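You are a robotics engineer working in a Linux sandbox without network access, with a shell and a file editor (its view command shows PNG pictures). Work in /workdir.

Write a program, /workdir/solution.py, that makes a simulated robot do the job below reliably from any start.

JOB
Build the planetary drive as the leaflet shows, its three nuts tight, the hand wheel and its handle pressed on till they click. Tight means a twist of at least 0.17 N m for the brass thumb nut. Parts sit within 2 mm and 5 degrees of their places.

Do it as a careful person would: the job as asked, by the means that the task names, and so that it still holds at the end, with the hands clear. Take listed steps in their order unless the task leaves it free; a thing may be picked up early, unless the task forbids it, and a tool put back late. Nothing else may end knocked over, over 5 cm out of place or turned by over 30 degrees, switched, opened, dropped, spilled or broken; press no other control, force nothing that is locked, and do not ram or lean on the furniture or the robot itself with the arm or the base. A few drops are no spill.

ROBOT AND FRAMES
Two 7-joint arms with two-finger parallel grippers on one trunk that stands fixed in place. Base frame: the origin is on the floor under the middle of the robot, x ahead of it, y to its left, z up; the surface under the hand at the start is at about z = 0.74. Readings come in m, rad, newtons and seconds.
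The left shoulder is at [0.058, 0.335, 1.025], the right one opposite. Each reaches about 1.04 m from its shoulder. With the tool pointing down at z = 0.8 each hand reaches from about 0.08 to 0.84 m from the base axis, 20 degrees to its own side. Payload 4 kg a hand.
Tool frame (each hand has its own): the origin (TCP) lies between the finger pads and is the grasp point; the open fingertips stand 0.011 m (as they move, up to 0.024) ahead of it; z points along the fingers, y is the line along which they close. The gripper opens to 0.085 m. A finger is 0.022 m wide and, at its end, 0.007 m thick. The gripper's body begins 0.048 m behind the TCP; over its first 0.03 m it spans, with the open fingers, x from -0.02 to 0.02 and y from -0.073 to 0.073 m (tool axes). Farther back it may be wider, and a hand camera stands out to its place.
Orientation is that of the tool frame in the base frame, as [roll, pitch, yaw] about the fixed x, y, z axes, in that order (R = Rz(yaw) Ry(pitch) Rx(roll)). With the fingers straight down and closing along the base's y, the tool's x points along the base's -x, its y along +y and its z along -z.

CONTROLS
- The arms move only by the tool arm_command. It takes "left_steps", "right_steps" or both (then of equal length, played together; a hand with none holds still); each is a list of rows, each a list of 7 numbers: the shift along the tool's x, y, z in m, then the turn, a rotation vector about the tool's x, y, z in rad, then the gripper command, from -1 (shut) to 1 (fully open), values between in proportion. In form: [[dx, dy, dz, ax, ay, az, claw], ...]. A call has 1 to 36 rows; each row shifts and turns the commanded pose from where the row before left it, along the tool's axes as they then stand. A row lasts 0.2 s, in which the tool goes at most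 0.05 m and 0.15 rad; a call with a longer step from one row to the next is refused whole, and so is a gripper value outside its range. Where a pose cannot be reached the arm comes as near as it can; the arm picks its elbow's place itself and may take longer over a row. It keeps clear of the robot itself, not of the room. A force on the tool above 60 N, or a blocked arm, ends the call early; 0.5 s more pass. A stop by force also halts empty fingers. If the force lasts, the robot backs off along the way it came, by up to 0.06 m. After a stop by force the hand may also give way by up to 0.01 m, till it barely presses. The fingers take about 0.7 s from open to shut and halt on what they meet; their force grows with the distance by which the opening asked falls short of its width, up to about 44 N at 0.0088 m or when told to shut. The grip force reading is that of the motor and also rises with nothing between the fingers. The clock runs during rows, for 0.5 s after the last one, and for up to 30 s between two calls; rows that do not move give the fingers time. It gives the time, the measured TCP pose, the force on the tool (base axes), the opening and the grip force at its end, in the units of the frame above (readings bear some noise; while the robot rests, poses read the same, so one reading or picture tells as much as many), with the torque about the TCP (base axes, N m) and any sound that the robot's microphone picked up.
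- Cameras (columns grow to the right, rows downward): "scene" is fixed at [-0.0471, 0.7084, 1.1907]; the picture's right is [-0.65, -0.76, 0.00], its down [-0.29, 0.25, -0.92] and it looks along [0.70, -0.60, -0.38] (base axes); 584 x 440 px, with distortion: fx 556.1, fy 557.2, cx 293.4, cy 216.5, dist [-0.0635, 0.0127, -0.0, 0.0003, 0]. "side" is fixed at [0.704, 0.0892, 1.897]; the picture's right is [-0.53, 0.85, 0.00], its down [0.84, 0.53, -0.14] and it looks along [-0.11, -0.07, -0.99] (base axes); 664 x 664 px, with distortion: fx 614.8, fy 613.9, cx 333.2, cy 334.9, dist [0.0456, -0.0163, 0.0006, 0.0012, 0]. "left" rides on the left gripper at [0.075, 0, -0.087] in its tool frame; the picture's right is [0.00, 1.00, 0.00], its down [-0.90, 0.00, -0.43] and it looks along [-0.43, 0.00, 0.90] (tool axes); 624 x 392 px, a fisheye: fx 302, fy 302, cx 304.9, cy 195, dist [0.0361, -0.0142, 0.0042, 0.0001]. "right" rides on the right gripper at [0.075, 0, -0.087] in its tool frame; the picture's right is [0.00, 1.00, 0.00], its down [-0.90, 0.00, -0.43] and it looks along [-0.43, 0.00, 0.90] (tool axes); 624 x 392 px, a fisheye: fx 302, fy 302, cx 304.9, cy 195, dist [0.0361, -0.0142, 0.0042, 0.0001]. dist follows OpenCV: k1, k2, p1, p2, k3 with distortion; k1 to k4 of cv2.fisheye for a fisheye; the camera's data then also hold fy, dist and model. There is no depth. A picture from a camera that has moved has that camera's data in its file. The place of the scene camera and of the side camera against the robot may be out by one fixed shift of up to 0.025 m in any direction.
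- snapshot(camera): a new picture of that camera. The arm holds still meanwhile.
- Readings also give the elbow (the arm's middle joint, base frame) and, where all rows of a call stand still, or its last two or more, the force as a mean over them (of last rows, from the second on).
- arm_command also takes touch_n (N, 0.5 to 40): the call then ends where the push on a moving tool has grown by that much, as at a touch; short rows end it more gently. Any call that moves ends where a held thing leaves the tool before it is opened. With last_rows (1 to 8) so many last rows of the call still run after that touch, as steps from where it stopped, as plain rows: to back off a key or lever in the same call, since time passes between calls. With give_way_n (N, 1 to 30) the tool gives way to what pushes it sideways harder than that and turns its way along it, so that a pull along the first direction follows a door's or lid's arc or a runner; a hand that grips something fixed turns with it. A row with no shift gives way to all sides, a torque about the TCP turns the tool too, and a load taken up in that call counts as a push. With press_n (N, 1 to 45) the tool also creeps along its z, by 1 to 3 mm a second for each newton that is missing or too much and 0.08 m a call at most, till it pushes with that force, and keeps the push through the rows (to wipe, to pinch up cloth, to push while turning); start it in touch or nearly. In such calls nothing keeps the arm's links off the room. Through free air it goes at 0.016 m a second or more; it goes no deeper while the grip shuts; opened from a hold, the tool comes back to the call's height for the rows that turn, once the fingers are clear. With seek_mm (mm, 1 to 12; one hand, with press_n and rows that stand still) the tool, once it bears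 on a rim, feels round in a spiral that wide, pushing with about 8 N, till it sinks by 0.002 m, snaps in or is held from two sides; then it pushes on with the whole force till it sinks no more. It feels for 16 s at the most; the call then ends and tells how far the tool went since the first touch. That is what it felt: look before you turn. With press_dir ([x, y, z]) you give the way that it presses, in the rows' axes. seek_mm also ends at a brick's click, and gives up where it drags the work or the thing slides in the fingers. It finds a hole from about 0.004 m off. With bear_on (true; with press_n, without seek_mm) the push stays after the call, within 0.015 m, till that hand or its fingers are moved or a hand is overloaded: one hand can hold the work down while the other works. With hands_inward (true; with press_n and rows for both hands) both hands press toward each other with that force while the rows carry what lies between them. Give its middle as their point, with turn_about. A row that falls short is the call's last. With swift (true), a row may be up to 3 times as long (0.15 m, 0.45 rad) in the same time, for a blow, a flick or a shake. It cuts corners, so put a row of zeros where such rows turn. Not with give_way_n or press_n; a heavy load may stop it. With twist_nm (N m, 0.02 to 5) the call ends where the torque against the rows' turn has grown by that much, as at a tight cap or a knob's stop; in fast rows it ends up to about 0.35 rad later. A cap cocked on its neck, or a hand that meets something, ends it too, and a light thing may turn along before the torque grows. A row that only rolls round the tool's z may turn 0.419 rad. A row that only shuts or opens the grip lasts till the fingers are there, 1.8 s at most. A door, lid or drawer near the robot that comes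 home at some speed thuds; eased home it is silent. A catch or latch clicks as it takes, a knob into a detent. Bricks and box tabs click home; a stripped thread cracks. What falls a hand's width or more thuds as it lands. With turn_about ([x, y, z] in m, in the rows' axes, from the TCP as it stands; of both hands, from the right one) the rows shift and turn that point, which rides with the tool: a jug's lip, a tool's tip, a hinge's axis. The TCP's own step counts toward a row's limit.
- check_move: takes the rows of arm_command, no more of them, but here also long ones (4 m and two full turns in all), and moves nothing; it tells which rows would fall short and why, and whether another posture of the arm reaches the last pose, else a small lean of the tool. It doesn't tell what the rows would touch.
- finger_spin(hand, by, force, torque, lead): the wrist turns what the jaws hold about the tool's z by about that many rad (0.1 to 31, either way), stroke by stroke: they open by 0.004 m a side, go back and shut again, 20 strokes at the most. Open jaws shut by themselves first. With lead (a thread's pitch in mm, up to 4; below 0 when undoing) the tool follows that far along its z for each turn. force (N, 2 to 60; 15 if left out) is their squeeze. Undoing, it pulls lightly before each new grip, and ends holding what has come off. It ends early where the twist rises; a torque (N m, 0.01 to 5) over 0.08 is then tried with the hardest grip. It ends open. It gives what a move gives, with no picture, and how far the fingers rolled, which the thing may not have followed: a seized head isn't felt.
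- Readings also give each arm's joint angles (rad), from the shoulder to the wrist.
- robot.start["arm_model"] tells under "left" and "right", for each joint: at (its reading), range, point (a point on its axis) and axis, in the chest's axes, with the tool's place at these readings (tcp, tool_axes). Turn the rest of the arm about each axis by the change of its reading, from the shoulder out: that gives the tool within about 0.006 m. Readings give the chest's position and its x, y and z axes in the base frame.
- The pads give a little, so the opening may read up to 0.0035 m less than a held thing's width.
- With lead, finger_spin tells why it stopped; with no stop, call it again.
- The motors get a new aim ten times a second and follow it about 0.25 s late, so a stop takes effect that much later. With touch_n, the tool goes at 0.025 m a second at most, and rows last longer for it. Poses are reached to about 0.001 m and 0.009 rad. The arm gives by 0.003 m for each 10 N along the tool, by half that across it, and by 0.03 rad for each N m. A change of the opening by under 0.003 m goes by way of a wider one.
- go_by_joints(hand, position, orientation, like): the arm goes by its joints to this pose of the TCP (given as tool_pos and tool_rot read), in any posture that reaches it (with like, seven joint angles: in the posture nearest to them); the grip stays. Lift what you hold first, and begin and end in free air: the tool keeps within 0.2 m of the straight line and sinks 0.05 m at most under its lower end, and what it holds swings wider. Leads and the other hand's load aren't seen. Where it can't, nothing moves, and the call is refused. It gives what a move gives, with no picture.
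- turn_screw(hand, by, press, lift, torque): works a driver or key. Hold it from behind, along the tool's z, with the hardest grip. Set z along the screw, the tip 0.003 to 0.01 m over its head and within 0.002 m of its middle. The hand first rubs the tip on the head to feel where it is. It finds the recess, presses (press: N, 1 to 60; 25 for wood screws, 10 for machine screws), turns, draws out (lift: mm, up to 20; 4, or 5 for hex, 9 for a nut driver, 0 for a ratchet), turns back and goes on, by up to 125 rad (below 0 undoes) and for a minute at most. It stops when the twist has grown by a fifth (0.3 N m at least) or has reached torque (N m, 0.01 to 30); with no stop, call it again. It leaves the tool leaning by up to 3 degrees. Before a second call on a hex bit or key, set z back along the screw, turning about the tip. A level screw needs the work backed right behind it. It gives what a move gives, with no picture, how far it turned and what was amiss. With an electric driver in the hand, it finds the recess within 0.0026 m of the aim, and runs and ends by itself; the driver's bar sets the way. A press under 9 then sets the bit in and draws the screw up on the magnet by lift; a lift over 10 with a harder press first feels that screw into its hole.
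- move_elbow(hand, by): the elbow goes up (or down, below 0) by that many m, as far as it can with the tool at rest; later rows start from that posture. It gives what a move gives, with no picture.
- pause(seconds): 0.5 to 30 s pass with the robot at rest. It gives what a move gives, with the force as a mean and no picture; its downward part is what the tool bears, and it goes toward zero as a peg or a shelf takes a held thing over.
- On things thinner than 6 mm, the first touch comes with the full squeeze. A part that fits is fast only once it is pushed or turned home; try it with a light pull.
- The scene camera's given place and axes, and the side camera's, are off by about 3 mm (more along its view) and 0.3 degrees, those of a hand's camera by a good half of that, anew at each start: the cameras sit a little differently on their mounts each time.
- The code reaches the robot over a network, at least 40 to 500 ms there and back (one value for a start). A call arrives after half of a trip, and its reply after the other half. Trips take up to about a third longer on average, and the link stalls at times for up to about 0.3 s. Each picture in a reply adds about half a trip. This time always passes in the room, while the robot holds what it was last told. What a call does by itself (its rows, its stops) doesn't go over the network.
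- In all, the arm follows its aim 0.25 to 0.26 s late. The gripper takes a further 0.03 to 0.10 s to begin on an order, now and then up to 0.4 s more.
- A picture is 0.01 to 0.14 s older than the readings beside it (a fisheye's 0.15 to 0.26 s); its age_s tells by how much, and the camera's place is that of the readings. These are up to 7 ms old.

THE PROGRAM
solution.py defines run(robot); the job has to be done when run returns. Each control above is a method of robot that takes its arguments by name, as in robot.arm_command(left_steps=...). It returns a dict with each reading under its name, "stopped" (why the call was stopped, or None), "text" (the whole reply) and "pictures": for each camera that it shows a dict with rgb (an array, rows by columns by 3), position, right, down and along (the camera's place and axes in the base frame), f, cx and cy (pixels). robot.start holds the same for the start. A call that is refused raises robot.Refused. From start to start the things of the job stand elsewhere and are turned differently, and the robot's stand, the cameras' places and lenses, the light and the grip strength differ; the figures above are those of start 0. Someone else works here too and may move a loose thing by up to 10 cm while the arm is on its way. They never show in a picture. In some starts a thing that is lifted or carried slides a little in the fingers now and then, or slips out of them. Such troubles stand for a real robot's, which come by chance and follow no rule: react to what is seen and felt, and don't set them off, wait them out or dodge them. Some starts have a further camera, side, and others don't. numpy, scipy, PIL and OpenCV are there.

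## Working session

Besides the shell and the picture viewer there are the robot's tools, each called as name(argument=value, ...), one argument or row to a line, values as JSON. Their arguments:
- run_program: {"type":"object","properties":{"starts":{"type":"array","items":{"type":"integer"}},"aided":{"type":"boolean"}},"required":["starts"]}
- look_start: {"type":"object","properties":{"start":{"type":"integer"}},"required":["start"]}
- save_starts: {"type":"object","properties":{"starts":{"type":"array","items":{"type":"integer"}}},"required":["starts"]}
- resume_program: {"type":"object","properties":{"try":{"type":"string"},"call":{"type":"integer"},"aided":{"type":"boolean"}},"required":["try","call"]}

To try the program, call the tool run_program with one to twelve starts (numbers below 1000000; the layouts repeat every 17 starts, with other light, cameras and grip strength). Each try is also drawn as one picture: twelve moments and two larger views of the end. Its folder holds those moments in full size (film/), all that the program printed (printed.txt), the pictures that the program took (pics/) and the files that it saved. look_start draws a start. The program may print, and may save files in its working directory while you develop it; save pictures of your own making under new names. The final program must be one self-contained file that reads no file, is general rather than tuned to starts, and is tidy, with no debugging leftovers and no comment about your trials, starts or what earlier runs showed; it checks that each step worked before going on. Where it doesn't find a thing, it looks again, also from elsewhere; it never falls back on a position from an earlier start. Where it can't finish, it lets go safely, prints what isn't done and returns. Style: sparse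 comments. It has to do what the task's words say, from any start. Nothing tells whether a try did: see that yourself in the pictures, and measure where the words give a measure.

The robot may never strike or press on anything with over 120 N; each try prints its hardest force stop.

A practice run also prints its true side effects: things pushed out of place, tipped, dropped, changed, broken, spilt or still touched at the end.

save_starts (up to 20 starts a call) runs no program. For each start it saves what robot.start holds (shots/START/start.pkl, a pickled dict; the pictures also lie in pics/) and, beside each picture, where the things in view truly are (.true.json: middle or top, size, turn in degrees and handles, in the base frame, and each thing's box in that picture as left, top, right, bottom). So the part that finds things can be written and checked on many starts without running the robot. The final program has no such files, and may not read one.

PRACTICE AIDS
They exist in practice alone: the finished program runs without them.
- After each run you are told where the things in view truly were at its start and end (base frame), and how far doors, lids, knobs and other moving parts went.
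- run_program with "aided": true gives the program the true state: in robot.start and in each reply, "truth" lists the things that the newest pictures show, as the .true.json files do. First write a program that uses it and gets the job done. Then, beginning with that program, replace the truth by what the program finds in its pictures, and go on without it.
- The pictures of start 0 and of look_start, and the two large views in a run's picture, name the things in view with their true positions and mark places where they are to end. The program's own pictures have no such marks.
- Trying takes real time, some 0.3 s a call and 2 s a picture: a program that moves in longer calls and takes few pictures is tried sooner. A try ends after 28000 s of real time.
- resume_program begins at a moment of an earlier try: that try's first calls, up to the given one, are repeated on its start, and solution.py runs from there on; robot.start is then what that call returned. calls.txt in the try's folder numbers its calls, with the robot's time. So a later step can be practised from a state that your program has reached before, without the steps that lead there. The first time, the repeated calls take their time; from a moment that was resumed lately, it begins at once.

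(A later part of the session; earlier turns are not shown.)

```bash
cd /workdir; cat src/a_core.py src/c_parts.py src/f_arm.py
```

```text
"""Builds the planetary drive shown on the leaflet. Lengths are in mm, angles in rad."""
from contextlib import suppress
from itertools import product

import cv2
import numpy as np
from scipy.ndimage import grey_closing, label
from scipy.spatial import cKDTree
from scipy.spatial.transform import Rotation

UP = np.array([0.0, 0.0, 1.0])
DOWN = np.diag([-1.0, 1.0, -1.0])
THIRD = 2 * np.pi / 3
TOOTH = 2 * np.pi / 12


def rot(vector):
    return cv2.Rodrigues(np.array(vector, float))[0]


def rot_z(angle):
    return rot([0.0, 0.0, angle])


def rotvec(matrix):
    return Rotation.from_matrix(matrix).as_rotvec()


def frame(position, axes=None):
    T = np.eye(4)
    T[:3, 3] = position
    if axes is not None:
        T[:3, :3] = axes
    return T


def upright(x, y, z, yaw=0.0):
    return frame([x, y, z], rot_z(yaw))


def shifted(T, by):
    return frame(T[:3, 3] + by, T[:3, :3])


def nudged(T, d):
    return frame(T[:3, 3] + d[:3], rot(d[3:6]) @ T[:3, :3])


def inverse(T):
    return frame(-T[:3, :3].T @ T[:3, 3], T[:3, :3].T)


def apply(T, points):
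    return np.asarray(points, float) @ T[:3, :3].T + T[:3, 3]


def yaw_of(T):
    return np.arctan2(T[1, 0] - T[0, 1], T[0, 0] + T[1, 1])


def tilt_of(T):
    return np.arccos(np.clip(T[2, 2], -1, 1))


def wrap(angle, period=2 * np.pi):
    return (angle + period / 2) % period - period / 2


def polar(radius, angle):
    return np.array([radius * np.cos(angle), radius * np.sin(angle), 0.0 * angle]).T


def apart(a, b):
    return float(np.hypot(a[0] - b[0], a[1] - b[1]))


def fingertip(opening):
    """How far the fingertips stand ahead of the TCP."""
    return float(np.interp(opening, [0, 9, 20, 30, 40, 60, 85], [23.8, 24.2, 24.2, 23.6, 22.5, 18.8, 11.0]))


def finger_boxes(opening):
    """The fingers, their links and the palm as boxes (low corner, high corner) in the tool frame."""
    w, tip = opening / 2, fingertip(opening)
    half = np.array([[[-11, w, tip - 38], [11, w + 7.5, tip]],
                     [[-7.5, w + 7, tip - 40], [7.5, w + 14, tip - 4]],
                     [[-19.5, w, -80], [19.5, w + 16, tip - 33]],
                     [[-14, w + 16, -80], [14, w + 37, tip - 37]],
                     [[-14, w, -100], [14, min(w + 50, 78), tip - 55]],
                     [[-14, w, -100], [14, min(w + 62, 78), tip - 70]],
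                     [[-19.5, 0.6 * w, -80], [19.5, w, tip - 45]],
                     [[-20, 0, -100], [20, 45, -47]]])
    return np.vstack([half, np.sort(half * [1, -1, 1], axis=1)])


STUD_CIRCLE, PIN_CIRCLE, WHEEL_PIN = 62.0, 30.0, 17.9
SPOKES = (0.0, THIRD, 2 * THIRD)
GEAR = toothed(12, [(12.0, 1.9), (14.0, 1.7), (15.6, 0.9), (17.0, 0.3)])
DISC = toothed(18, [(25.0, 3.5), (25.7, 2.3), (27.0, 1.2)], 0.04), 0, 12
PIN = circle(3.6, (WHEEL_PIN, 0)), 12, 26.2


def carrier(plate):
    solids = [(circle(13), plate - 4.8, plate), (circle(4.7), plate, plate + 13.5)]
    for a in SPOKES:
        at = polar(PIN_CIRCLE, a)
        solids += [(bar(0, PIN_CIRCLE, 8, a), plate - 4.8, plate), (circle(8, at), plate - 4.8, plate),
                   (circle(3.9, at), plate, plate + 16.5)]
    return solids


class Sheet:
    """The A3 leaflet and the room behind it; its frame lies in the middle of its foot, x up the page."""
    radius, grain = 365.0, 6.0

    def __init__(self):
        self.rim, self.along = (np.c_[a, np.zeros(len(a))] for a in resample(bar(0, 297, 210, 0), 4))
        self.hull = self.skin = np.mgrid[0:300:6, -210:211:6, 0:1].reshape(3, -1).T

    def holds(self, p):
        return (p[..., 0] > 0) & (p[..., 0] < 297) & (np.abs(p[..., 1]) < 210) & (p[..., 2] < 0)

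    def hides(self, points, eye):
        return self.holds(points)

    def edges(self, eye):
        return self.rim, self.along


def make_shapes():
    studs = [polar(STUD_CIRCLE, a) for a in SPOKES]
    ring_gaps = toothed(36, [(43.3, 3.25), (47.7, 2.9)], np.pi / 36)
    return {
        'base': Shape([(circle(73.9), 0, 7.8), (circle(7), 7.8, 9), (circle(4.5), 9, 16.3)]
                      + [(circle(8.85, s), 7.8, 30.4) for s in studs] + [(circle(2.8, s), 30.4, 94) for s in studs],
                      lines=[(circle(4, -s), 7.8) for s in studs], spacing=1.5),
        'bearing': Shape([(circle(12.9), 0, 7.8)], [(circle(5.2), 0, 7.8)], [(circle(10.9), 7.8), (circle(6.9), 7.8)]),
        'pulley carrier': Shape([(circle(19.7), 0, 14)] + carrier(18.8), [(circle(13.4), 0, 6.5)]),
        'ring': Shape([(circle(55), 0, 10)] + [(circle(8.9, s), 0, 24.6) for s in studs],
                      [(ring_gaps, 0, 10)] + [(circle(3.35, s), 0, 24.6) for s in studs], spacing=1.3),
        'planet': Shape([(GEAR, 0.4, 10), (circle(7.75), 10, 18)], [(circle(4.25), 0.4, 18)]),
        'sun carrier': Shape([(GEAR, 0.4, 10), (circle(10), 10, 20.2)] + carrier(25)),
        'sun': Shape([(GEAR, 0.4, 10), (circle(9.8), 10, 24.3), (circle(4.8), 24.3, 41.2), (circle(3.9), 41.2, 49.6)]),
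        'bridge': Shape([(circle(18.75), 0, 6.9)] + [(bar(0, STUD_CIRCLE, 6.85, a), 0, 6.9) for a in SPOKES]
                        + [(bar(20.4, 43.3, 4.7, a), 6.9, 12.7) for a in SPOKES]
                        + [(circle(9.85, s), 0, 6.9) for s in studs],
                        [(circle(13.7), 2.5, 6.9), (circle(6.7), 0, 2.5)] + [(circle(3.7, s), 0, 6.9) for s in studs],
                        spacing=1.3),
        'nut': Shape([(circle(8), 0, 5), (circle(11.5), 5, 14.7)], [(circle(3.55), 0, 14.7)]),
        'wheel': Shape([DISC, PIN], [(circle(4.1), 0, 12)]),
        'disc': Shape([DISC], [(circle(4.1), 0, 12)]),
        'pin': Shape([PIN]),
        'handle': Shape([(circle(7.9), 0, 18), (circle(9.3), 18, 23.8)]),
        'leaflet': Sheet(),
    }


# ---------------------------------------------------------------- arms

REACH, UPPER_ARM, FOREARM, WRIST = 729.0, 420.8, 314.4, 309.5
POSTURE = [0.0, 0.4, -0.6, 1.45, 0.2, 1.4, 2.5]
MOUNT = frame([75.2, 0.0, -87.4], rot([0.0, -0.4446, 0.0]) @ rot_z(np.pi / 2))
# Rear box, camera, its stick, body, wrist camera and wrist, in the tool frame.
BODY = np.array([[[-65, -16, -125], [-20, 16, -81]], [[62, -16, -120], [99, 16, -82]], [[30, -6, -130], [70, 6, -102]],
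                 [[-41, -41, -150], [41, 41, -98]], [[25, -48, -180], [80, 48, -138]], [[-48, -48, -360], [48, 48, -140]]])


class Trouble(Exception):
    """A step did not work out; it may be tried again."""


def tool_frame(position, yaw=0.0, pitch=0.0):
    """Fingers down, turned by yaw; a positive pitch swings them away from the camera's side."""
    return frame(position, rot_z(yaw) @ rot([0.0, -pitch, 0.0]) @ DOWN)


def hand_boxes(opening):
    return np.vstack([finger_boxes(opening), BODY])


def hand_corners(T, opening):
    boxes = hand_boxes(opening)
    return apply(T, np.vstack([np.c_[boxes[:, i, 0], boxes[:, j, 1], boxes[:, 1, 2]] for i in (0, 1) for j in (0, 1)]))


def clearance(T, opening, points):
    """The gap between the hand at T and the nearest of the points, 30 at most."""
    p = apply(inverse(T), points)
    p = p[(np.abs(p[:, :2]) < 130).all(1) & (p[:, 2] < 55)]
    gap = 30.0
    for low, high in hand_boxes(opening):
        near = p[p[:, 2] < high[2] + gap]
        if len(near):
            gap = min(gap, np.sqrt((np.maximum(np.maximum(low - near, near - high), 0) ** 2).sum(1).min()))
    return gap


class Arm:
    def __init__(self, robot, side):
        self.robot, self.side = robot, side
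        self.sign = 1 if side == 'left' else -1
        self.shoulder = 1000 * np.add(robot.start['chest position'], robot.start['arm_model'][side]['point'][1])
        self.mount, self.wall = MOUNT, np.inf
        self.read(robot.start)
        self.aim, self.asked = self.tool, min(self.opening, 85.0)
        self.held, self.hold = None, None

    def read(self, reply):
        self.reply = reply
        self.tool = frame(1000 * np.array(reply[self.side + '_tool_pos']),
                          Rotation.from_euler('xyz', reply[self.side + '_tool_rot']).as_matrix())
        self.opening = 1000 * reply[self.side + '_grip_width']
        self.squeeze = reply[self.side + '_grip_force']
        return reply

    def bearing(self, position):
        return np.arctan2(position[1] - self.shoulder[1], position[0] - self.shoulder[0])

    def yaw_and_lean(self, T):
        """The yaw is unwrapped to the range that the wrist can turn through."""
        axis = np.array([T[1, 2], -T[0, 2], 0.0])
        lean = axis * np.arccos(np.clip(-T[2, 2], -1, 1)) / (np.linalg.norm(axis) + 1e-12)
        middle = self.bearing(T[:3, 3]) + 2.65 * self.sign
        return middle + wrap(yaw_of(rot(-lean) @ T[:3, :3] @ DOWN) - middle), lean

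    def wound(self, T):
        """How far the wrist is turned from the end of its range that points the tool straight ahead."""
        return self.sign * (self.yaw_and_lean(T)[0] - self.bearing(T[:3, 3]))

    def facing(self, place, wound, pitch=0.0):
        return tool_frame(place, self.bearing(place) + self.sign * wound, pitch)

    def stretch(self, T):
        return np.linalg.norm(T[:3, 3] - WRIST * T[:3, 2] - self.shoulder)

    def reaches(self, T):
        """Whether T is in reach with the elbow up, the wrist neither straight nor at a stop, and the hand off the wall."""
        span = T[:3, 3] - WRIST * T[:3, 2] - self.shoulder
        length = np.linalg.norm(span)
        if length > REACH or self.sign * T[1, 3] < -260:
            return False
        if T[0, 3] > self.wall - 110 and hand_corners(T, 85)[:, 0].max() > self.wall:
            return False
        side = np.array([-span[1], span[0], 0.0]) / np.hypot(*span[:2])
        dip = np.arccos(np.clip((length ** 2 + FOREARM ** 2 - UPPER_ARM ** 2) / (2 * length * FOREARM), -1, 1))
        sideways = side @ T[:3, 2]
        bend = np.arctan2(np.cross(side, span) @ T[:3, 2], span @ T[:3, 2]) - dip
        return 0.05 < bend < 1.95 and abs(self.wound(T) - 2.65) < 2.6 - 0.6 * abs(sideways)

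    def can_follow(self, *path):
        poses = [self.aim] + [T for A, B in zip((self.aim, *path), path) for T in self.between(A, B, 120, 0.5)]
        rows = [self.row(inverse(A) @ B) for A, B in zip(poses, poses[1:])]
        return 'fall short' not in self.robot.check_move(**{self.side + '_steps': rows})['text']

    def leaned(self, T):
        """T, leaning toward the shoulder as far as it takes to be in reach."""
        if self.stretch(T) <= REACH + 1:
            return T
        axis = np.cross(T[:3, 2], T[:3, 3] - self.shoulder)
        step = rot(0.004 * axis / np.linalg.norm(axis))
        for _ in range(250):
            if self.stretch(T) <= REACH + 1:
                break
            T = frame(T[:3, 3], step @ T[:3, :3])
        return T

    def between(self, A, B, stride, twist):
        """Poses from A (left out) to B, at most `stride` mm and `twist` rad apart."""
        (yaw_a, lean_a), (yaw_b, lean_b) = self.yaw_and_lean(A), self.yaw_and_lean(B)
        shift, turn = B[:3, 3] - A[:3, 3], abs(yaw_b - yaw_a) + np.linalg.norm(lean_b - lean_a)
        count = int(np.ceil(max(np.linalg.norm(shift) / stride, turn / twist, 0.5)))
        return [frame(A[:3, 3] + s * shift, rot(lean_a + s * (lean_b - lean_a)) @ rot_z(yaw_a + s * (yaw_b - yaw_a)) @ DOWN)
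                for s in np.arange(1, count + 1) / count]

    def row(self, step=np.eye(4)):
        return [*map(float, step[:3, 3] / 1000), *map(float, rotvec(step[:3, :3])), self.asked / 42.5 - 1]

    def rows(self, path, speed, start=None):
        rows, at = [], self.aim if start is None else start
        poses = [T for A, B in zip((at, *path), path) for T in self.between(A, B, 0.05 * speed, 0.0365)]
        for T, following in zip(poses, poses[1:] + [None]):
            step = None if following is None else inverse(at) @ following
            if step is None or np.linalg.norm(step[:3, 3]) > 0.205 * speed or np.linalg.norm(rotvec(step[:3, :3])) > 0.148:
                rows.append(self.row(inverse(at) @ T))
                at = T
        return rows

    def send(self, rows, **options):
        """Plays the rows and keeps track of the commanded pose. False where the call was stopped."""
        for first in range(0, len(rows), 36):
            batch = rows[first:first + 36]
            self.read(self.robot.arm_command(**{self.side + '_steps': batch}, **options))
            for r in batch:
                self.aim = self.aim @ frame(1000 * np.array(r[:3]), rot(r[3:6]))
            stopped = self.reply['stopped'] or 'out of reach' in self.reply['text']
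            if stopped or 'press_n' in options:
                self.aim = self.tool
            if stopped:
                return False
        return True

    def move(self, *path, speed=240.0, opening=None, rest=0, **options):
        if opening is not None:
            self.asked = opening
        return self.send(self.rows(path, speed) + [self.row()] * rest, **options)

    def turn(self, grasp, angle, lead=0.0, **options):
        """Turns clockwise about the axis of a part that is in this grasp, sinking by `lead` for each turn."""
        rolls = np.allclose(grasp[:2, 2:], 0)
        count = int(np.ceil(abs(angle) / (0.41 if rolls else 0.145)))
        step = upright(0, 0, -lead * angle / (2 * np.pi * count), -angle / count)
        return self.send([self.row(inverse(grasp) @ step @ grasp)] * count, **options)

    def trim(self):
        """Touches leave the commanded pose off the aim that is kept here; in free air the reading shows by how much."""
        if np.linalg.norm((self.tool - self.aim)[:3, 3]) > 3:
            self.send([self.row()] * 3)
        off = self.tool[:3, 3] - self.aim[:3, 3]
        self.aim = shifted(self.aim, off - np.clip(off / 2, -0.6, 0.6))

    @property
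    def tangled(self):
        """The planning takes shoulder and wrist to be bent the usual way, but the arm may drift out of that."""
        angles = self.reply[self.side + '_joint angles']
        return abs(angles[0]) > 1.8 or angles[1] < -0.25 or abs(angles[4]) > 2.2

    def untangle(self):
        if not self.tangled:
            return
        self.move(self.leaned(shifted(self.aim, max(1000 - self.aim[2, 3], 0) * UP)))
        for x, y in ((0.45, 0.28), (0.42, 0.2), (0.36, 0.34)):
            with suppress(self.robot.Refused):
                self.read(self.robot.go_by_joints(hand=self.side, position=[x, y * self.sign, 1.08],
                                                  orientation=[np.pi, 0.0, np.pi], like=POSTURE))
                self.aim = self.tool
                return

    def stopped_by(self, words):
        return words in (self.reply['stopped'] or '')

    def was_stopped(self):
        return Trouble(f'the {self.side} hand was stopped: {self.reply["stopped"] or "out of reach"}')

    def has_lost(self):
        return self.held is not None and (self.opening < self.held.width - 5 or self.stopped_by('left the tool'))

    def heard(self, *sounds):
        return any(line.startswith('heard') and s in line for line in self.reply['text'].splitlines() for s in sounds)

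    def grip(self, opening):
        self.asked = opening
        self.send([self.row()])

    def settle(self, T, tolerance, tries=5, points=((0, 0, 24),), height=2.5):
        """Corrects the aim till the points (tool frame) are at their places at T."""
        for _ in range(tries):
            miss = np.linalg.norm((apply(T, points) - apply(self.tool, points)) * [1, 1, tolerance / height], axis=1).max()
            if not tolerance <= miss <= 8:
                return
            self.move(T @ inverse(self.tool) @ self.aim)

    def view(self, reply):
        return View(reply['pictures'][self.side], self.tool, self.mount, self.opening)

    def look(self):
        return self.view(self.robot.snapshot(camera=self.side))
```

```bash
cd /workdir; cat src/g_plan.py src/i_hand.py
```

```text
# ---------------------------------------------------------------- planning

ROUND = tuple(np.arange(24) * np.pi / 12)
# Where the fingertips go on each part: (point, yaws of the tool there) pairs, and the width that they meet.
GRIPS = {
    'bearing': ([((0, 0, 3.5), ROUND)], 26),
    'pulley carrier': ([((0, 0, 22), ROUND)], 10),
    'ring': ([(polar(STUD_CIRCLE, a) + 12 * UP, (a - np.pi / 2, a + np.pi / 2)) for a in SPOKES], 18),
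    'planet': ([((0, 0, 11.3), ROUND)], 16),
    'sun carrier': ([((0, 0, 28), ROUND)], 10),
    'sun': ([((0, 0, 27), ROUND)], 10),
    'bridge': ([(polar(29, a) + 8 * UP, (a, a + np.pi)) for a in SPOKES], 10),
    'nut': ([((0, 0, 7.5), ROUND)], 24),
    'wheel': ([((0, 0, 3), ROUND)], 54),
    'handle': ([((0, 0, 12), ROUND)], 19),
}
# Where a fallen part can be taken across: (point, axis that the fingers close square to, width).
WAISTS = {
    'bearing': [(3.9 * UP, UP, 26)],
    'pulley carrier': [(7 * UP, UP, 39), (27 * UP, UP, 10)],
    'ring': [(polar(STUD_CIRCLE, a) + 17 * UP, UP, 18) for a in SPOKES],
    'planet': [(5.2 * UP, UP, 33), (14.5 * UP, UP, 16)],
    'sun carrier': [(5.2 * UP, UP, 33), (33 * UP, UP, 10)],
    'sun': [(5.2 * UP, UP, 33), (19 * UP, UP, 20), (33 * UP, UP, 10)],
    'bridge': [(polar(33, a) + 5 * UP, polar(1, a), 14) for a in SPOKES],
    'nut': [(10 * UP, UP, 24)],
    'wheel': [(6 * UP, UP, 54)],
    'handle': [(16 * UP, UP, 19)],
}
SPARE = 9.0
SLIGHT = np.radians([0, 3, 6, 9, 12])
STEEP = np.radians([0, 6, 12, 18, 24, 30, 36, 42, 48])


class Part:
    def __init__(self, kind, pose):
        self.kind, self.pose, self.shape = kind, pose, SHAPES[kind]
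        self.width = GRIPS[kind][1] if kind in GRIPS else None

    @property
    def place(self):
        return self.pose[:3, 3]

    @property
    def middle(self):
        return apply(self.pose, self.shape.middle)

    @property
    def standing(self):
        return tilt_of(self.pose) < 0.01 and abs(self.place[2] - TABLE) < 0.1


def grasp_at(point, yaw, pitch, width):
    """The tool's frame with its fingertips at a point. A leaning pad keeps its lower corner at that level."""
    corner = np.sign(pitch) * min(11, 2 / (abs(np.sin(pitch)) + 1e-6))
    T = tool_frame(point + UP * corner * np.sin(pitch), yaw, pitch)
    return T @ frame([corner - 11 * np.sign(pitch), 0, -fingertip(width)])


def grasps(kind, leans):
    places, width = GRIPS[kind]
    return [grasp_at(point, yaw, pitch, width) for point, yaws in places for yaw in yaws for pitch in {*leans, *-leans}]


def waist_grips(part):
    """(cost, tool pose, width) for each way of taking a fallen part with the fingers closing level."""
    for point, axis, width in WAISTS[part.kind]:
        point, axis = apply(part.pose, point), part.pose[:3, :3] @ axis
        for yaw in ROUND if abs(axis[2]) > 0.98 else np.arctan2(axis[1], axis[0]) + np.array([0, np.pi]):
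            for pitch in np.radians(np.arange(-60, 49, 6)):
                for across, deep in ((0, 6), (0, 3.5), (4, 3.5), (7, 3), (8, 2)):
                    T = tool_frame(point, yaw, pitch) @ frame([-across * np.sign(pitch), 0, deep - fingertip(width)])
                    if hand_corners(T, width)[:, 2].min() > TABLE + 1:
                        yield 0.1 * across - 0.1 * deep + 3 * pitch ** 2, T, width


def pinches(part):
    """(cost, tool pose, width) for pinching a fallen part anywhere that two sides of it face the pads."""
    skin = apply(part.pose, part.shape.skin)
    for yaw, pitch in product(ROUND, np.radians(np.arange(-60, 49, 9))):
        T = tool_frame(part.middle, yaw, pitch)
        x, y, z = apply(inverse(T), skin).T
        for across, deep in product(np.linspace(x.min(), x.max(), 7), np.linspace(z.min() + 4.5, 6, 6)):
            within, between, beyond = ((np.abs(x - across) < 11 + more) & (z < deep + more) for more in (-2, 0, 2))
            if within.sum() < 20 or not 6 < np.ptp(y[between]) < 65:
                continue
            low, high = y[within].min(), y[within].max()
            left, right = (np.c_[x, z][within & (np.abs(y - side) < 0.6)] for side in (low, high))
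            skew = cKDTree(left).query(right)[0].min() / (high - low + 0.1)
            taper, contact = (np.ptp(y[beyond]) - high + low) / 4, min(len(left), len(right))
            width = np.ptp(y[between])
            pose = T @ frame([across, y[between].min() + width / 2, deep - fingertip(width)])
            if skew + taper / 2 < 0.9 and hand_corners(pose, width)[:, 2].min() > TABLE + 1:
                yield 30 * skew + 15 * taper + 15 / contact ** 0.5 + 0.3 * (abs(across) - deep), pose, width


def upright_pitch(hold):
    """The tool's pitch at which a part held so is upright."""
    return np.arctan2(-hold[0, 2], -hold[2, 2])


def resting(part, hold, pitch):
    """The tool's frame when, at this pitch, it has lowered the part onto the origin as far as the fingers let it."""
    T = tool_frame([0, 0, 0], 0, pitch)
    low = min(apply(T @ hold, part.shape.skin)[:, 2].min(), hand_corners(T, part.width)[:, 2].min() - 1)
    return shifted(T, -np.r_[apply(T @ hold, part.shape.middle)[:2], low])


def alike(kind, T):
    """The poses in which a part sits the same as at T."""
    period = PERIOD[kind] or np.pi / 12
    return [T @ upright(0, 0, 0, turn) for turn in np.arange(0, 2 * np.pi - 0.01, period)]


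def crowding(T, opening, points):
    """Cost of the hand's nearness to the points and the table."""
    corners = hand_corners(T, opening)
    if corners[apply(inverse(T), corners)[:, 2] < -5, 2].min() < TABLE + 10:
        return np.inf
    gap = clearance(T, opening, points)
    if gap < 1:
        return np.inf
    if gap < 15:
        gap = clearance(T, opening, points - 5 * UP)
    return 0.25 * max(7 - gap, 0) ** 2 + 0.03 * max(15 - gap, 0)


def turning(arm, A, B):
    return 0.4 * abs(arm.yaw_and_lean(A)[0] - arm.yaw_and_lean(B)[0])


def leaning(T):
    return 15 * np.arccos(np.clip(-T[2, 2], -1, 1))


def cheapest(options, extra):
    """The (cost, option) with the least cost once extra(option), which is dear to work out, is added."""
    best = np.inf, None
    for cost, option in sorted(options, key=lambda o: o[0]):
        if cost >= best[0]:
            break
        cost += extra(option, best[0] - cost)
        if cost < best[0]:
            best = cost, option
    return best


class Target:
    """Equally good poses for a part, each to be reached from `rise` above and with room to turn it by `turn`.

    A part tips more easily about the fingers' closing line than across it, so that line had best run along `across`."""

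    def __init__(self, width, goals, rise, points, turn=0.0, across=np.zeros(3)):
        self.across = across
        self.opening, self.goals, self.rise, self.known = width + 6, goals, rise, {}
        self.turned = upright(0, 0, 0, -turn)
        self.points = points[np.linalg.norm(points[:, :2] - goals[0][:2, 3], axis=1) < 300]

    def crowding(self, T):
        key = tuple(np.rint(T[:3] * [50, 50, 50, 1]).ravel())
            self.known[key] = crowding(T, self.opening, self.points)

    def best(self, arm, grasp, start):
        """(cost, goal) for a hand that comes from `start` and has the part in this grasp."""
        options = [(turning(arm, start, goal @ grasp) + 3 * (self.across @ goal[:3, :3] @ grasp[:3, 0]) ** 2, goal)
                   for goal in self.goals
                   if arm.stretch(shifted(goal @ grasp, self.rise * UP)) <= REACH + 2
                   and arm.reaches(goal @ grasp) and arm.reaches(goal @ self.turned @ grasp)]
        return cheapest(options, lambda goal, _: self.crowding(goal @ grasp))


def best_grasp(arms, part, leans, points, onward):
    """The (cost, (arm, grasp)) for taking a part; onward(arm, grasp) is the cost of what follows."""
    own = part.shape.hull[::2]
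    points = points[np.linalg.norm(points[:, :2] - part.place[:2], axis=1) < 330]
    options = [(leaning(H) + turning(arm, arm.aim, part.pose @ H) + penalty, (arm, H))
               for H in grasps(part.kind, leans) for arm, penalty in arms if arm.reaches(part.pose @ H)]

    def extra(option, budget):
        arm, H = option
        cost = onward(arm, H)
        if cost >= budget or clearance(H, part.width + SPARE, own) < 0.3:
            return np.inf
        return cost + crowding(part.pose @ H, part.width + SPARE, points)

    return cheapest(options, extra)


def righting(part):
    """The waist grips, each dearer the further from upright it leaves the part."""
    for cost, T, width in waist_grips(part):
        hold = inverse(T) @ part.pose
        needed = upright_pitch(hold)
        pitch = np.clip(needed, -1.0, 0.73)
        yield cost + 3 * pitch ** 2 + 20 * abs(needed - pitch) + 30 * hold[1, 2] ** 2, T, width


def best_rescue(arms, part, grips, points):
    """The best (arm, tool pose, width, shift to come from) of these grips on a fallen part, or None."""
    points = points[np.linalg.norm(points[:, :2] - part.place[:2], axis=1) < 400]
    close = np.vstack([points[np.linalg.norm(points - part.middle, axis=1) < part.shape.radius + 45],
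                       apply(part.pose, part.shape.skin)])
    options = [(cost + penalty + dearer, (arm, T, width, 26 * way))
               for cost, T, width in grips if clearance(T, width + SPARE, close) > 0.7
               for arm, penalty in arms if arm.reaches(T) for way, dearer in ((UP, 0), (-T[:3, 2], 0.5))]
    everything = np.vstack([points, close])

    def extra(option, budget):
        arm, T, width, lead = option
        cost = turning(arm, arm.aim, T) + crowding(T, width + SPARE, points) + 3 * (arm.stretch(shifted(T, 80 * UP)) > REACH)
        way = (0 * lead, lead / 4, lead / 2, lead, lead + 15 * UP)
        if cost >= budget or any(clearance(shifted(T, by), width + SPARE, everything) < 0.7 for by in way):
            return np.inf
        return cost if arm.can_follow(arm.leaned(shifted(T, lead + 80 * UP)), T) else np.inf

    return cheapest(options, extra)[1]


class Relief:
    """Heights of the points' surroundings, widened by a margin."""
    CELL, CORNER = 4.0, np.array([-200.0, -1000.0])

    def __init__(self, points, margin):
        self.heights = np.full((400, 500), TABLE, np.float32)
        np.maximum.at(self.heights, self.cells(points), points[:, 2])
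        size = 2 * int(margin / self.CELL) + 1
        self.heights = cv2.dilate(self.heights, cv2.getStructuringElement(cv2.MORPH_ELLIPSE, (size, size)))

    def cells(self, points):
        return tuple(np.clip(np.rint((points[:, :2] - self.CORNER) / self.CELL).astype(int), 0, [399, 499]).T)

    def depth(self, points):
        """How far the points would have to rise to be above it."""
        return (self.heights[self.cells(points)] - points[:, 2]).max()


def hand_points(opening):
    points = []
    for low, high in hand_boxes(opening):
        lines = [np.linspace(a, b, int((b - a) / 12) + 2) for a, b in zip(low, high)]
        grid = np.stack(np.meshgrid(*lines), -1).reshape(-1, 3)
        points.append(grid[((grid == low) | (grid == high)).any(1)])
    return np.vstack(points)


def route(arm, goal, points):
    """Poses from the arm's aim to over `goal` that keep the hand and its load clear. A load is carried low."""
    relief = Relief(points, 20)
    body = np.vstack([hand_points(w) for w in {round(arm.opening), round(arm.opening if arm.held else arm.asked)}])
    if arm.held:
        body = np.vstack([body, apply(arm.hold, arm.held.shape.skin[::len(arm.held.shape.skin) // 400 + 1])])

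    def lifted(T, z):
        return arm.leaned(frame([*T[:2, 3], z], T[:3, :3]))

    def profile(corners):
        poses = corners[:1] + [T for A, B in zip(corners, corners[1:]) for T in arm.between(A, B, 10, 0.045)]
        z = np.array([T[2, 3] for T in poses])
        if arm.held:
            z[1:-1] = z.min()
        slope = 12 * np.abs(np.subtract.outer(*[np.arange(len(z))] * 2))
        for _ in range(3):
            z = z + [max(relief.depth(apply(lifted(T, h), body)) + 15, 0) for T, h in zip(poses, z)]
            z = (grey_closing(z, 11, mode='nearest') - slope).max(1)
        cost = len(z) + 0.5 * np.sum(z > TABLE + 190) + np.abs(np.diff(z)).sum() / 15
        return cost, [lifted(T, h) for T, h in zip(poses, z)]

    ways = [[arm.aim, goal]]
    x = min(arm.aim[0, 3], goal[0, 3], 740)
    if max(arm.aim[0, 3], goal[0, 3]) > 780:
        ways.append([arm.aim] + [shifted(T, [x - T[0, 3], 0, 0]) for T in ways[0] if T[0, 3] > x] + [goal])
    return min(map(profile, ways), key=lambda way: way[0])[1]


# ---------------------------------------------------------------- taking, carrying and setting down

class Handler(Bench):
    def arm_costs(self):
        return [(arm, 0 if arm is self.active else 1.5) for arm in self.arms]

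    def plan_direct(self, part, target):
        """(cost, (arm, grasp)) for taking the part to the target in one grip."""
        return best_grasp(self.arm_costs(), part, SLIGHT, self.obstacles(part),
                          lambda arm, H: target.best(arm, H, part.pose @ H)[0])

    def free_spots(self, part):
        points = self.obstacles(part)
        spots = np.mgrid[self.base.place[0] - 300:self.base.place[0] - 60:20, -240:330:20].reshape(2, -1).T
        room = cKDTree(points[::3, :2]).query(spots)[0] - part.shape.radius
        cost = np.linalg.norm(spots - self.base.place[:2] + [150, 0], axis=1) + 8 * np.maximum(55 - room, 0)
        spots = spots[np.argsort(cost)][room[np.argsort(cost)] > 20][:40:4]
        across = np.array([not part.standing, 0.0, 0.0])
        return [Target(part.width, alike('nut', upright(*spot, TABLE))[::2], 20, points, across=across) for spot in spots]

    def plan_relay(self, part):
        """(cost, (arm, grasp)) for moving the part to a spot that is handier."""
        spots = self.free_spots(part)
        return best_grasp(self.arm_costs(), part, STEEP, self.obstacles(part),
                          lambda arm, H: self.best_spot(arm, H, part.pose @ H, spots)[0])

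    @staticmethod
    def best_spot(arm, grasp, start, spots):
        for rank, spot in enumerate(spots):
            cost, goal = spot.best(arm, grasp, start)
            if goal is not None:
                return cost + 0.3 * rank, goal
        return np.inf, None

    def fetch(self, kind, target):
        """Takes a part of this kind in a grip that serves for the target. Gives the arm that holds it."""
        for _ in range(6):
            parts = [p for p in self.loose if p.kind == kind]
            if not parts:
                raise Trouble(f'no {kind} in sight')
            plans = [(*self.plan_direct(p, target), p) for p in parts]
            cost, choice, part = min(plans, key=lambda plan: plan[0])
            log('direct', [float(round(p[0], 1)) for p in plans])
            if cost > 9:
                plans = [(*self.plan_relay(p), p) for p in parts]
                relay = min(plans, key=lambda plan: plan[0])
                log('relay', [float(round(p[0], 1)) for p in plans])
                if relay[0] + 6 < cost:
                    if self.pick(relay[2], *relay[1]):
                        self.set_down(relay[1][0])
                    continue
            if choice is None:
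                if not self.stand_up(part):
                    break
            elif self.pick(part, *choice):
                return choice[0]
        raise Trouble(f'the {kind} stays out of reach')

    def pick(self, part, arm, grasp):
        """False where a close look shows the part turned so far that the grip has to be planned anew."""
        T, before = part.pose @ grasp, part.pose
        log('pick', part.kind, arm.side, np.round(part.place), 'yaw', round(arm.yaw_and_lean(T)[0], 2), 'lean', round(np.degrees(leaning(T) / 15)))
        self.travel(arm, self.clear_above(arm, shifted(T, max(30, part.shape.height - 5) * UP), 12), opening=85)
        if not self.sight(part, [arm.look()]):
            raise Trouble(f'the {part.kind} is not where it was')
        turn = yaw_of(inverse(before) @ part.pose)
        if PERIOD[part.kind] > TOOTH and abs(turn) > 0.1:
            return False
        T = part.pose @ upright(0, 0, 0, -turn * (PERIOD[part.kind] == TOOTH)) @ grasp
        depth = TABLE + part.shape.height - hand_corners(T, part.width)[:, 2].min()
        self.seize(part, arm, T, UP * np.clip(depth + 4, 12, 22))
        return True

    def seize(self, part, arm, T, lead):
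        """Comes down to T shifted by `lead`, goes on to T, grips the part and lifts it."""
        start, way = shifted(T, lead), lead / np.linalg.norm(lead)
        arm.move(arm.leaned(shifted(start, (arm.aim[2, 3] - start[2, 3]) * UP)), opening=part.width + SPARE, rest=1)
        arm.move(start)
        arm.settle(start, 1.2, 2)
        arm.move(shifted(arm.aim, way * (way @ (T - arm.tool)[:3, 3])), touch_n=5)
        if way @ (arm.tool - T)[:3, 3] > 2.5 and arm.reply['stopped']:
            raise Trouble(f'the fingers met something over the {part.kind}')
        arm.grip(0)
        log(f'  gripped {arm.opening:.1f} err {np.round(arm.tool[:3, 3] - T[:3, 3], 1)} F {arm.force} G {arm.squeeze}')
        if abs(arm.opening - part.width + 1) > (3 if part.standing else 5.5):
            raise Trouble(f'the {part.kind} is not between the fingers')
        hold = inverse(arm.tool) @ part.pose
        pad = apply(inverse(arm.tool) @ T, [0, 0, fingertip(part.width)])
        square = rot(np.cross(hold[:3, 2], hold[:3, 2] * [1, 0, 1]))
        arm.held, arm.hold = part, frame(pad * [1, 0, 1], square) @ shifted(hold, -pad)
        self.lift(arm, 25)

    def stand_up(self, part):
        """Puts a part on a free spot, as upright as one grip allows. False where the fingers cannot get at it."""
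        for grips in (righting(part), pinches(part)):
            untried = (g for g in grips if all(np.linalg.norm((g[1] - T) * [20, 20, 20, 1]) > 15 for T in self.misses))
            choice = best_rescue(self.arm_costs(), part, untried, self.obstacles(part))
            if choice:
                break
        else:
            return False
        if part in self.built:
            self.built.remove(part)
            self.loose.append(part)
        arm, T, part.width, lead = choice
        log('stand up', part.kind, arm.side, np.round(part.place), f'tilt {np.degrees(tilt_of(part.pose)):.0f} wound {arm.wound(T):.1f} lean {np.degrees(leaning(T) / 15):.0f} width', part.width)
        self.travel(arm, self.clear_above(arm, shifted(T, lead + 10 * UP), 8), part.width + SPARE)
        self.misses.append(T)
        self.seize(part, arm, T, lead)
        self.misses.clear()
        self.set_down(arm)
        return True

    def free_hand(self):
        """Leaves the working hand empty and clear of the work."""
        arm = self.active
        if arm.has_lost():
            self.loose.remove(arm.held)
            arm.held = None
        elif not arm.held and arm.asked < arm.opening - 1:
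            arm.grip(min(arm.opening + 8, 85))
        arm.untangle()
        if arm.tool[2, 3] < TABLE + 150:
            self.lift(arm, 35)
        if arm.held:
            self.set_down(arm)

    def lift(self, arm, by):
        if not arm.move(arm.leaned(shifted(arm.aim, by * UP)), speed=120):
            raise arm.was_stopped()
        arm.trim()

    def check_hold(self, arm):
        """Measures how the part lies in the fingers."""
        part, view = arm.held, arm.look()
        if arm.has_lost():
            raise Trouble(f'the {part.kind} has slipped out')
        if part.kind == 'wheel':
            arm.hold = inverse(arm.tool) @ face_pin([view], arm.tool @ arm.hold)[0]
        T = arm.tool @ arm.hold
        turns = np.arange(-5, 6) * min(0.05, 1.5 / part.shape.radius) * bool(PERIOD[part.kind])
        axes = np.array([arm.tool[:3, 1], np.cross(arm.tool[:3, 1], T[:3, 2])])
        found = search(part.shape, [view], T, 4, np.unique(turns), axes=axes)[0]
        spin = 0.05 * bool(PERIOD[part.kind])
        fixed = fit_in_hand(part.shape, view, arm.hold, [1, 0.5, 0, 0, 0, spin])
        moved = fit_in_hand(part.shape, view, inverse(arm.tool) @ found, [1, 0.5, 0, 0, 0, spin])
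        free = fit_in_hand(part.shape, view, max(fixed, moved, key=lambda f: f[1])[0], [1, 0.5, 1, 0.002, 0.03, spin])
        log('  hold', *(f'{name} {np.round(hold[:3, 3] - arm.hold[:3, 3], 1)} {np.round(np.degrees(rotvec(hold[:3, :3] @ arm.hold[:3, :3].T)), 1)} {score:.2f};' for name, (hold, score) in (('fixed', fixed), ('moved', moved), ('free', free))))
        fixed = moved if moved[1] > fixed[1] + 0.03 else fixed
        hold, score = free if part.kind in ('ring', 'bridge') or free[1] > fixed[1] + 0.08 else fixed
        if score > 0.3:
            arm.hold = hold

    def release(self, arm, pose):
        part = arm.held
        arm.grip(part.width + 6)
        part.pose, part.width, arm.held = pose, GRIPS[part.kind][1], None
        return part

    def set_down(self, arm):
        part, needed, standing = arm.held, upright_pitch(arm.hold), arm.held.standing
        spots = self.free_spots(part)
        for limit in np.radians([58, 50, 42, 34, 20]):
            grasp = resting(part, arm.hold, np.clip(needed, -limit, limit))
            goal = self.best_spot(arm, grasp, arm.aim, spots)[1]
            if goal is not None and arm.can_follow(goal @ grasp):
                break
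        else:
            raise Trouble(f'no room to set down the {part.kind}')
        T = goal @ grasp
        log('set down at', np.round(goal[:3, 3]), f'needed {np.degrees(needed):.0f} limit {np.degrees(limit):.0f} wound {arm.wound(T):.1f}')
        self.travel(arm, shifted(T, 12 * UP))
        arm.move(shifted(arm.aim, -UP * (arm.tool[2, 3] - T[2, 3] + 0.5)), touch_n=3)
        pose = arm.tool @ arm.hold
        log('  down', np.round(arm.tool[:3, 3] - T[:3, 3], 1), arm.reply['stopped'], arm.reply[arm.side + '_joint angles'])
        self.release(arm, upright(*pose[:2, 3], TABLE, yaw_of(pose)) if standing else shifted(pose, UP))
        self.lift(arm, apply(pose, part.shape.skin)[:, 2].max() - TABLE + 15)
        if not standing:
            self.look_round(self.circle(part.middle, 170), part.middle, 90)
```

```bash
cd /workdir; cat src/h_bench.py; ls runs | tail; ls dev
```

```text
# ---------------------------------------------------------------- the bench and what lies on it

STOCK = {'ring': 2, 'bridge': 1, 'sun carrier': 1, 'planet': 6, 'sun': 1, 'handle': 1, 'nut': 3, 'wheel': 1,
         'pulley carrier': 1, 'bearing': 2}
FARTHEST = 1005.0
# This job's part of the table, from the base that is screwed to it. A wall runs along the far edge.
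NEAR_RIGHT, FAR_LEFT = np.array([-385.0, -620.0]), np.array([420.0, 520.0])


class Bench:
    """Both arms and what they have seen."""

    def __init__(self, robot):
        self.robot = robot
        self.arms = [Arm(robot, 'left'), Arm(robot, 'right')]
        self.active = None
        self.base = self.leaflet = self.border = None
        self.loose, self.built, self.mishaps, self.misses = [], [], [], []
        self.clutter = np.zeros((0, 3))

    def things(self, *without):
        return [p for p in (self.base, *self.built, *self.loose, self.leaflet) if p and p not in without]

    def obstacles(self, *without):
        return np.vstack([apply(p.pose, p.shape.hull) for p in self.things(*without)] + [self.clutter])

    def missing(self):
        known = [p.kind for p in self.loose + self.built]
        return [kind for kind, count in STOCK.items() for _ in range(count - known.count(kind))]

    def on_table(self, points):
        offset = points[..., :2] - self.base.place[:2]
        return ((offset > NEAR_RIGHT) & (offset < FAR_LEFT - 10)).all(-1) & (points[..., 0] < FARTHEST)

    def neighbours(self, part):
        return [(p.shape, p.pose) for p in self.things(part)
                if apart(p.place, part.place) < p.shape.radius + part.shape.radius + 60]

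    def travel(self, arm, T, opening=None, rest=1):
        if self.active is not arm:
            for other in self.arms:
                if other is not arm:
                    self.park(other)
            self.active = arm
        self.go(arm, T, opening, rest)

    def go(self, arm, T, opening=None, rest=1):
        T = arm.leaned(T)
        if opening is not None:
            arm.asked = opening
        for last in (False, False, True):
            arm.untangle()
            path, speed = route(arm, T, self.obstacles(arm.held)), 150 if arm.held else 240
            rows = arm.rows(path, speed)
            if path[0][2, 3] > arm.aim[2, 3] + 5:
                rows = arm.rows(path[:1], speed) + [arm.row()] + arm.rows(path[1:], speed, path[0])
            if path[-1][2, 3] > T[2, 3] + 0.01:
                rows += [arm.row()] + arm.rows([T], speed, path[-1])
            if not arm.send(rows + [arm.row()] * rest):
                raise arm.was_stopped()
            arm.trim()
            if np.linalg.norm(arm.tool[:3, 3] - T[:3, 3]) < 6 and (last or arm.held or not arm.tangled):
                return
        raise Trouble(f'the {arm.side} hand fell short')

    def park(self, arm):
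        place = np.array([430, 560 * arm.sign, 1000])
        if np.linalg.norm(arm.aim[:3, 3] - place) > 20:
            self.go(arm, arm.facing(place, np.clip(arm.wound(arm.aim), 0.5, 4.0)), rest=0)

    def clear_above(self, arm, T, gap):
        """The lowest pose over T that leaves the open hand this gap."""
        points = self.obstacles()
        for up in range(0, 300, 10):
            above = arm.leaned(shifted(T, up * UP))
            if clearance(above, 85, points) > gap and hand_corners(above, 85)[:, 2].min() > TABLE + gap:
                return above
        raise Trouble('no room for the hand')

    def look_from(self, arm, place, wound=0.1, pitch=0.0):
        self.travel(arm, self.clear_above(arm, arm.facing(place, wound, pitch), 25), opening=85)
        return arm.look()

    def circle(self, place, height, arm=None):
        """Pictures of a place from four sides."""
        arm = arm or min(self.arms, key=lambda a: max(apart(place, a.shoulder), 660) - 40 * (a is self.active))
        over = np.array([*place[:2], TABLE + height])
        over -= polar(np.clip(apart(over, arm.shoulder) - 690, 0, 0.4 * height), arm.bearing(over))
        over[:2] = np.minimum(over[:2], self.base.place[:2] + FAR_LEFT - [110, 60])
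        wounds = (0.1, 1.6, 3.1, 4.6)
        return [self.look_from(arm, over, wound) for wound in (wounds if arm.wound(arm.aim) < 2.5 else wounds[::-1])]

    def sweep(self, arm, shift=0.0):
        """Pictures of the table on this arm's side."""
        x, y = self.base.place[:2]
        y += 250 * arm.sign + shift
        return [self.look_from(arm, [x + ahead, y, TABLE + up - abs(shift)], pitch=pitch)
                for ahead, up, pitch in ((-250, 220, 0.0), (-90, 225, 0.1), (50, 240, 0.4), (180, 240, 0.35))]

    def survey(self):
        views = [[arm.look()] for arm in self.arms]
        for place in ([450, 130, 1020], [480, 0, 960], [520, 200, 980], [500, -150, 980]):
            views[0].append(self.look_from(self.arms[0], np.array(place, float), pitch=0.2))
            found = Chart(sum(views, []), (350, -400), (900, 450)).find('base', 1, least=0.22)
            if found:
                break
        else:
            raise Trouble('the base was not found')
        self.base = Part('base', upright(*found[0][:3, 3], wrap(yaw_of(found[0]), THIRD)))
        for arm, group in zip(self.arms, views):
            group += self.sweep(arm) + self.circle(self.base.place, 150, arm)
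        self.base.pose, mounts, score = calibrate([g[-8:] for g in views], self.base.pose)
        log('base', np.round(self.base.place, 2), yaw_of(self.base.pose), score)
        if score < 0.3:
            raise Trouble('the base does not look as it should')
        for arm, group, mount in zip(self.arms, views, mounts):
            arm.mount, arm.wall = mount, self.base.place[0] + FAR_LEFT[0]
            log(np.round(mount[:3, 3] - MOUNT[:3, 3], 2), np.round(1000 * rotvec(mount[:3, :3] @ MOUNT[:3, :3].T), 1))
            for view in group:
                view.mount = mount
        views = sum(views, [])
        pose, score = find_leaflet(views, self.base.pose)
        self.leaflet = Part('leaflet', pose) if score > 0.25 else None
        self.take_stock(views)
        if self.missing():
            self.comb(70)

    def chart(self, views, centre=None, radius=None):
        """The table, or what lies within `radius` of `centre`, with the places of all known things closed."""
        low, high = self.base.place[:2] + NEAR_RIGHT, self.base.place[:2] + FAR_LEFT
        if centre is not None:
            low, high = centre[:2] - radius, centre[:2] + radius
        chart = Chart(views, low, high)
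        chart.close(self.obstacles(), 7)
        chart.open &= self.on_table(chart.points)
        return chart

    def take_stock(self, views):
        chart = self.chart(views)
        self.border = chart.border()
        for kind, count in STOCK.items():
            self.loose += [Part(kind, T) for T in chart.find(kind, count, self.border)]
        if self.border is not None:
            foreign = chart.open & (chart.points[..., 1] < self.border - 25) & (chart.blend('clutter') > 0.5)
            self.clutter = chart.points[foreign][::2] + 35 * UP

    def sight(self, part, views, any_turn=False):
        """Brings a standing part's pose up to date. False where it is not there."""
        views = clearest(views, part.place + polar(part.shape.radius, np.arange(6)))
        pose, score = locate(part.kind, views, part.pose, 9, self.neighbours(part), any_turn or PERIOD[part.kind] == TOOTH)
        match = colour_match(part.kind, views, pose)
        log(f'  seen {part.kind} {np.round(pose[:3, 3] - part.place, 1)} score {score:.2f} colour {match:.2f}')
        if score * match > 0.3:
            part.pose = pose
        return score * match > 0.3

    def trace(self, kind, views, centre, radius):
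        """Looks for a missing part that may lie any way up, and takes a closer look at what it finds."""
        known = [(p.kind, p.pose) for p in self.things()]
        pose, score = find_stray(kind, views, known, centre, radius)
        if score > 0.1 and self.on_table(pose[:3, 3]):
            part = Part(kind, pose)
            close = self.circle(part.middle, part.middle[2] - TABLE + 65 + part.shape.radius)
            pose, score = find_stray(kind, close, known, part.middle, part.shape.radius + 35)
            if score < 0.3:
                pose, score = part.pose, fit_freely(kind, views + close, part.pose, self.neighbours(part))[1]
            views = views + close
        log(f'  traced {kind} score {score:.2f}', pose is not None and f'at {np.round(pose[:3, 3], 1)} tilt {np.degrees(tilt_of(pose)):.0f}')
        if score < 0.3 or not self.on_table(pose[:3, 3]):
            return False
        part = Part(kind, pose)
        if tilt_of(pose) < 0.12 and abs(pose[2, 3] - TABLE) < 3:
            part.pose = upright(*pose[:2, 3], TABLE, yaw_of(pose))
            self.sight(part, views, any_turn=True)
        self.loose.append(part)
        return True

    def look_round(self, views, centre, radius=140):
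        """Checks the loose parts round `centre` and looks there for those that are missing."""
        for part in [p for p in self.loose if apart(p.place, centre) < radius + p.shape.radius]:
            if not (part.standing and self.sight(part, views)):
                self.loose.remove(part)
        for kind in self.missing():
            if not self.trace(kind, views, centre, radius):
                chart = self.chart(views, centre, radius + 40)
                self.loose += [Part(kind, T) for T in chart.find(kind, 1, self.border, 0.45)]

    def comb(self, shift):
        """Looks all over the table for the missing parts."""
        arms = sorted(self.arms, key=lambda arm: arm is not self.active)
        chart = self.chart([view for arm in arms for view in self.sweep(arm, shift)])
        for kind in self.missing():
            places = [T[:3, 3] for T in chart.find(kind, 1, self.border)] + list(chart.peaks(kind))
            for place in [p for p in places if self.border is None or p[1] > self.border - 120][:3]:
                if kind in self.missing():
                    self.look_round(self.circle(place, 170), place, 70)


045_start175
045_start176
045_start177
045_start178
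045_start179
045_start180
045_start181
045_start182
045_start183
045_start184
build.py
case.py
cases.pkl
dimfit.py
dv.py
endcheck.py
fake.py
final.py
fitdims.py
geo.py
leaf.py
lib0.py
lint.py
main1.py
main2.py
main3.py
main4.py
main5.py
main6.py
main7.py
main8.py
main9.py
meshrep.py
mount0.pkl
rep.py
retrace.py
stray.py
sub.py
truth.py
v.py
wheelend.py
z_dev.py
```

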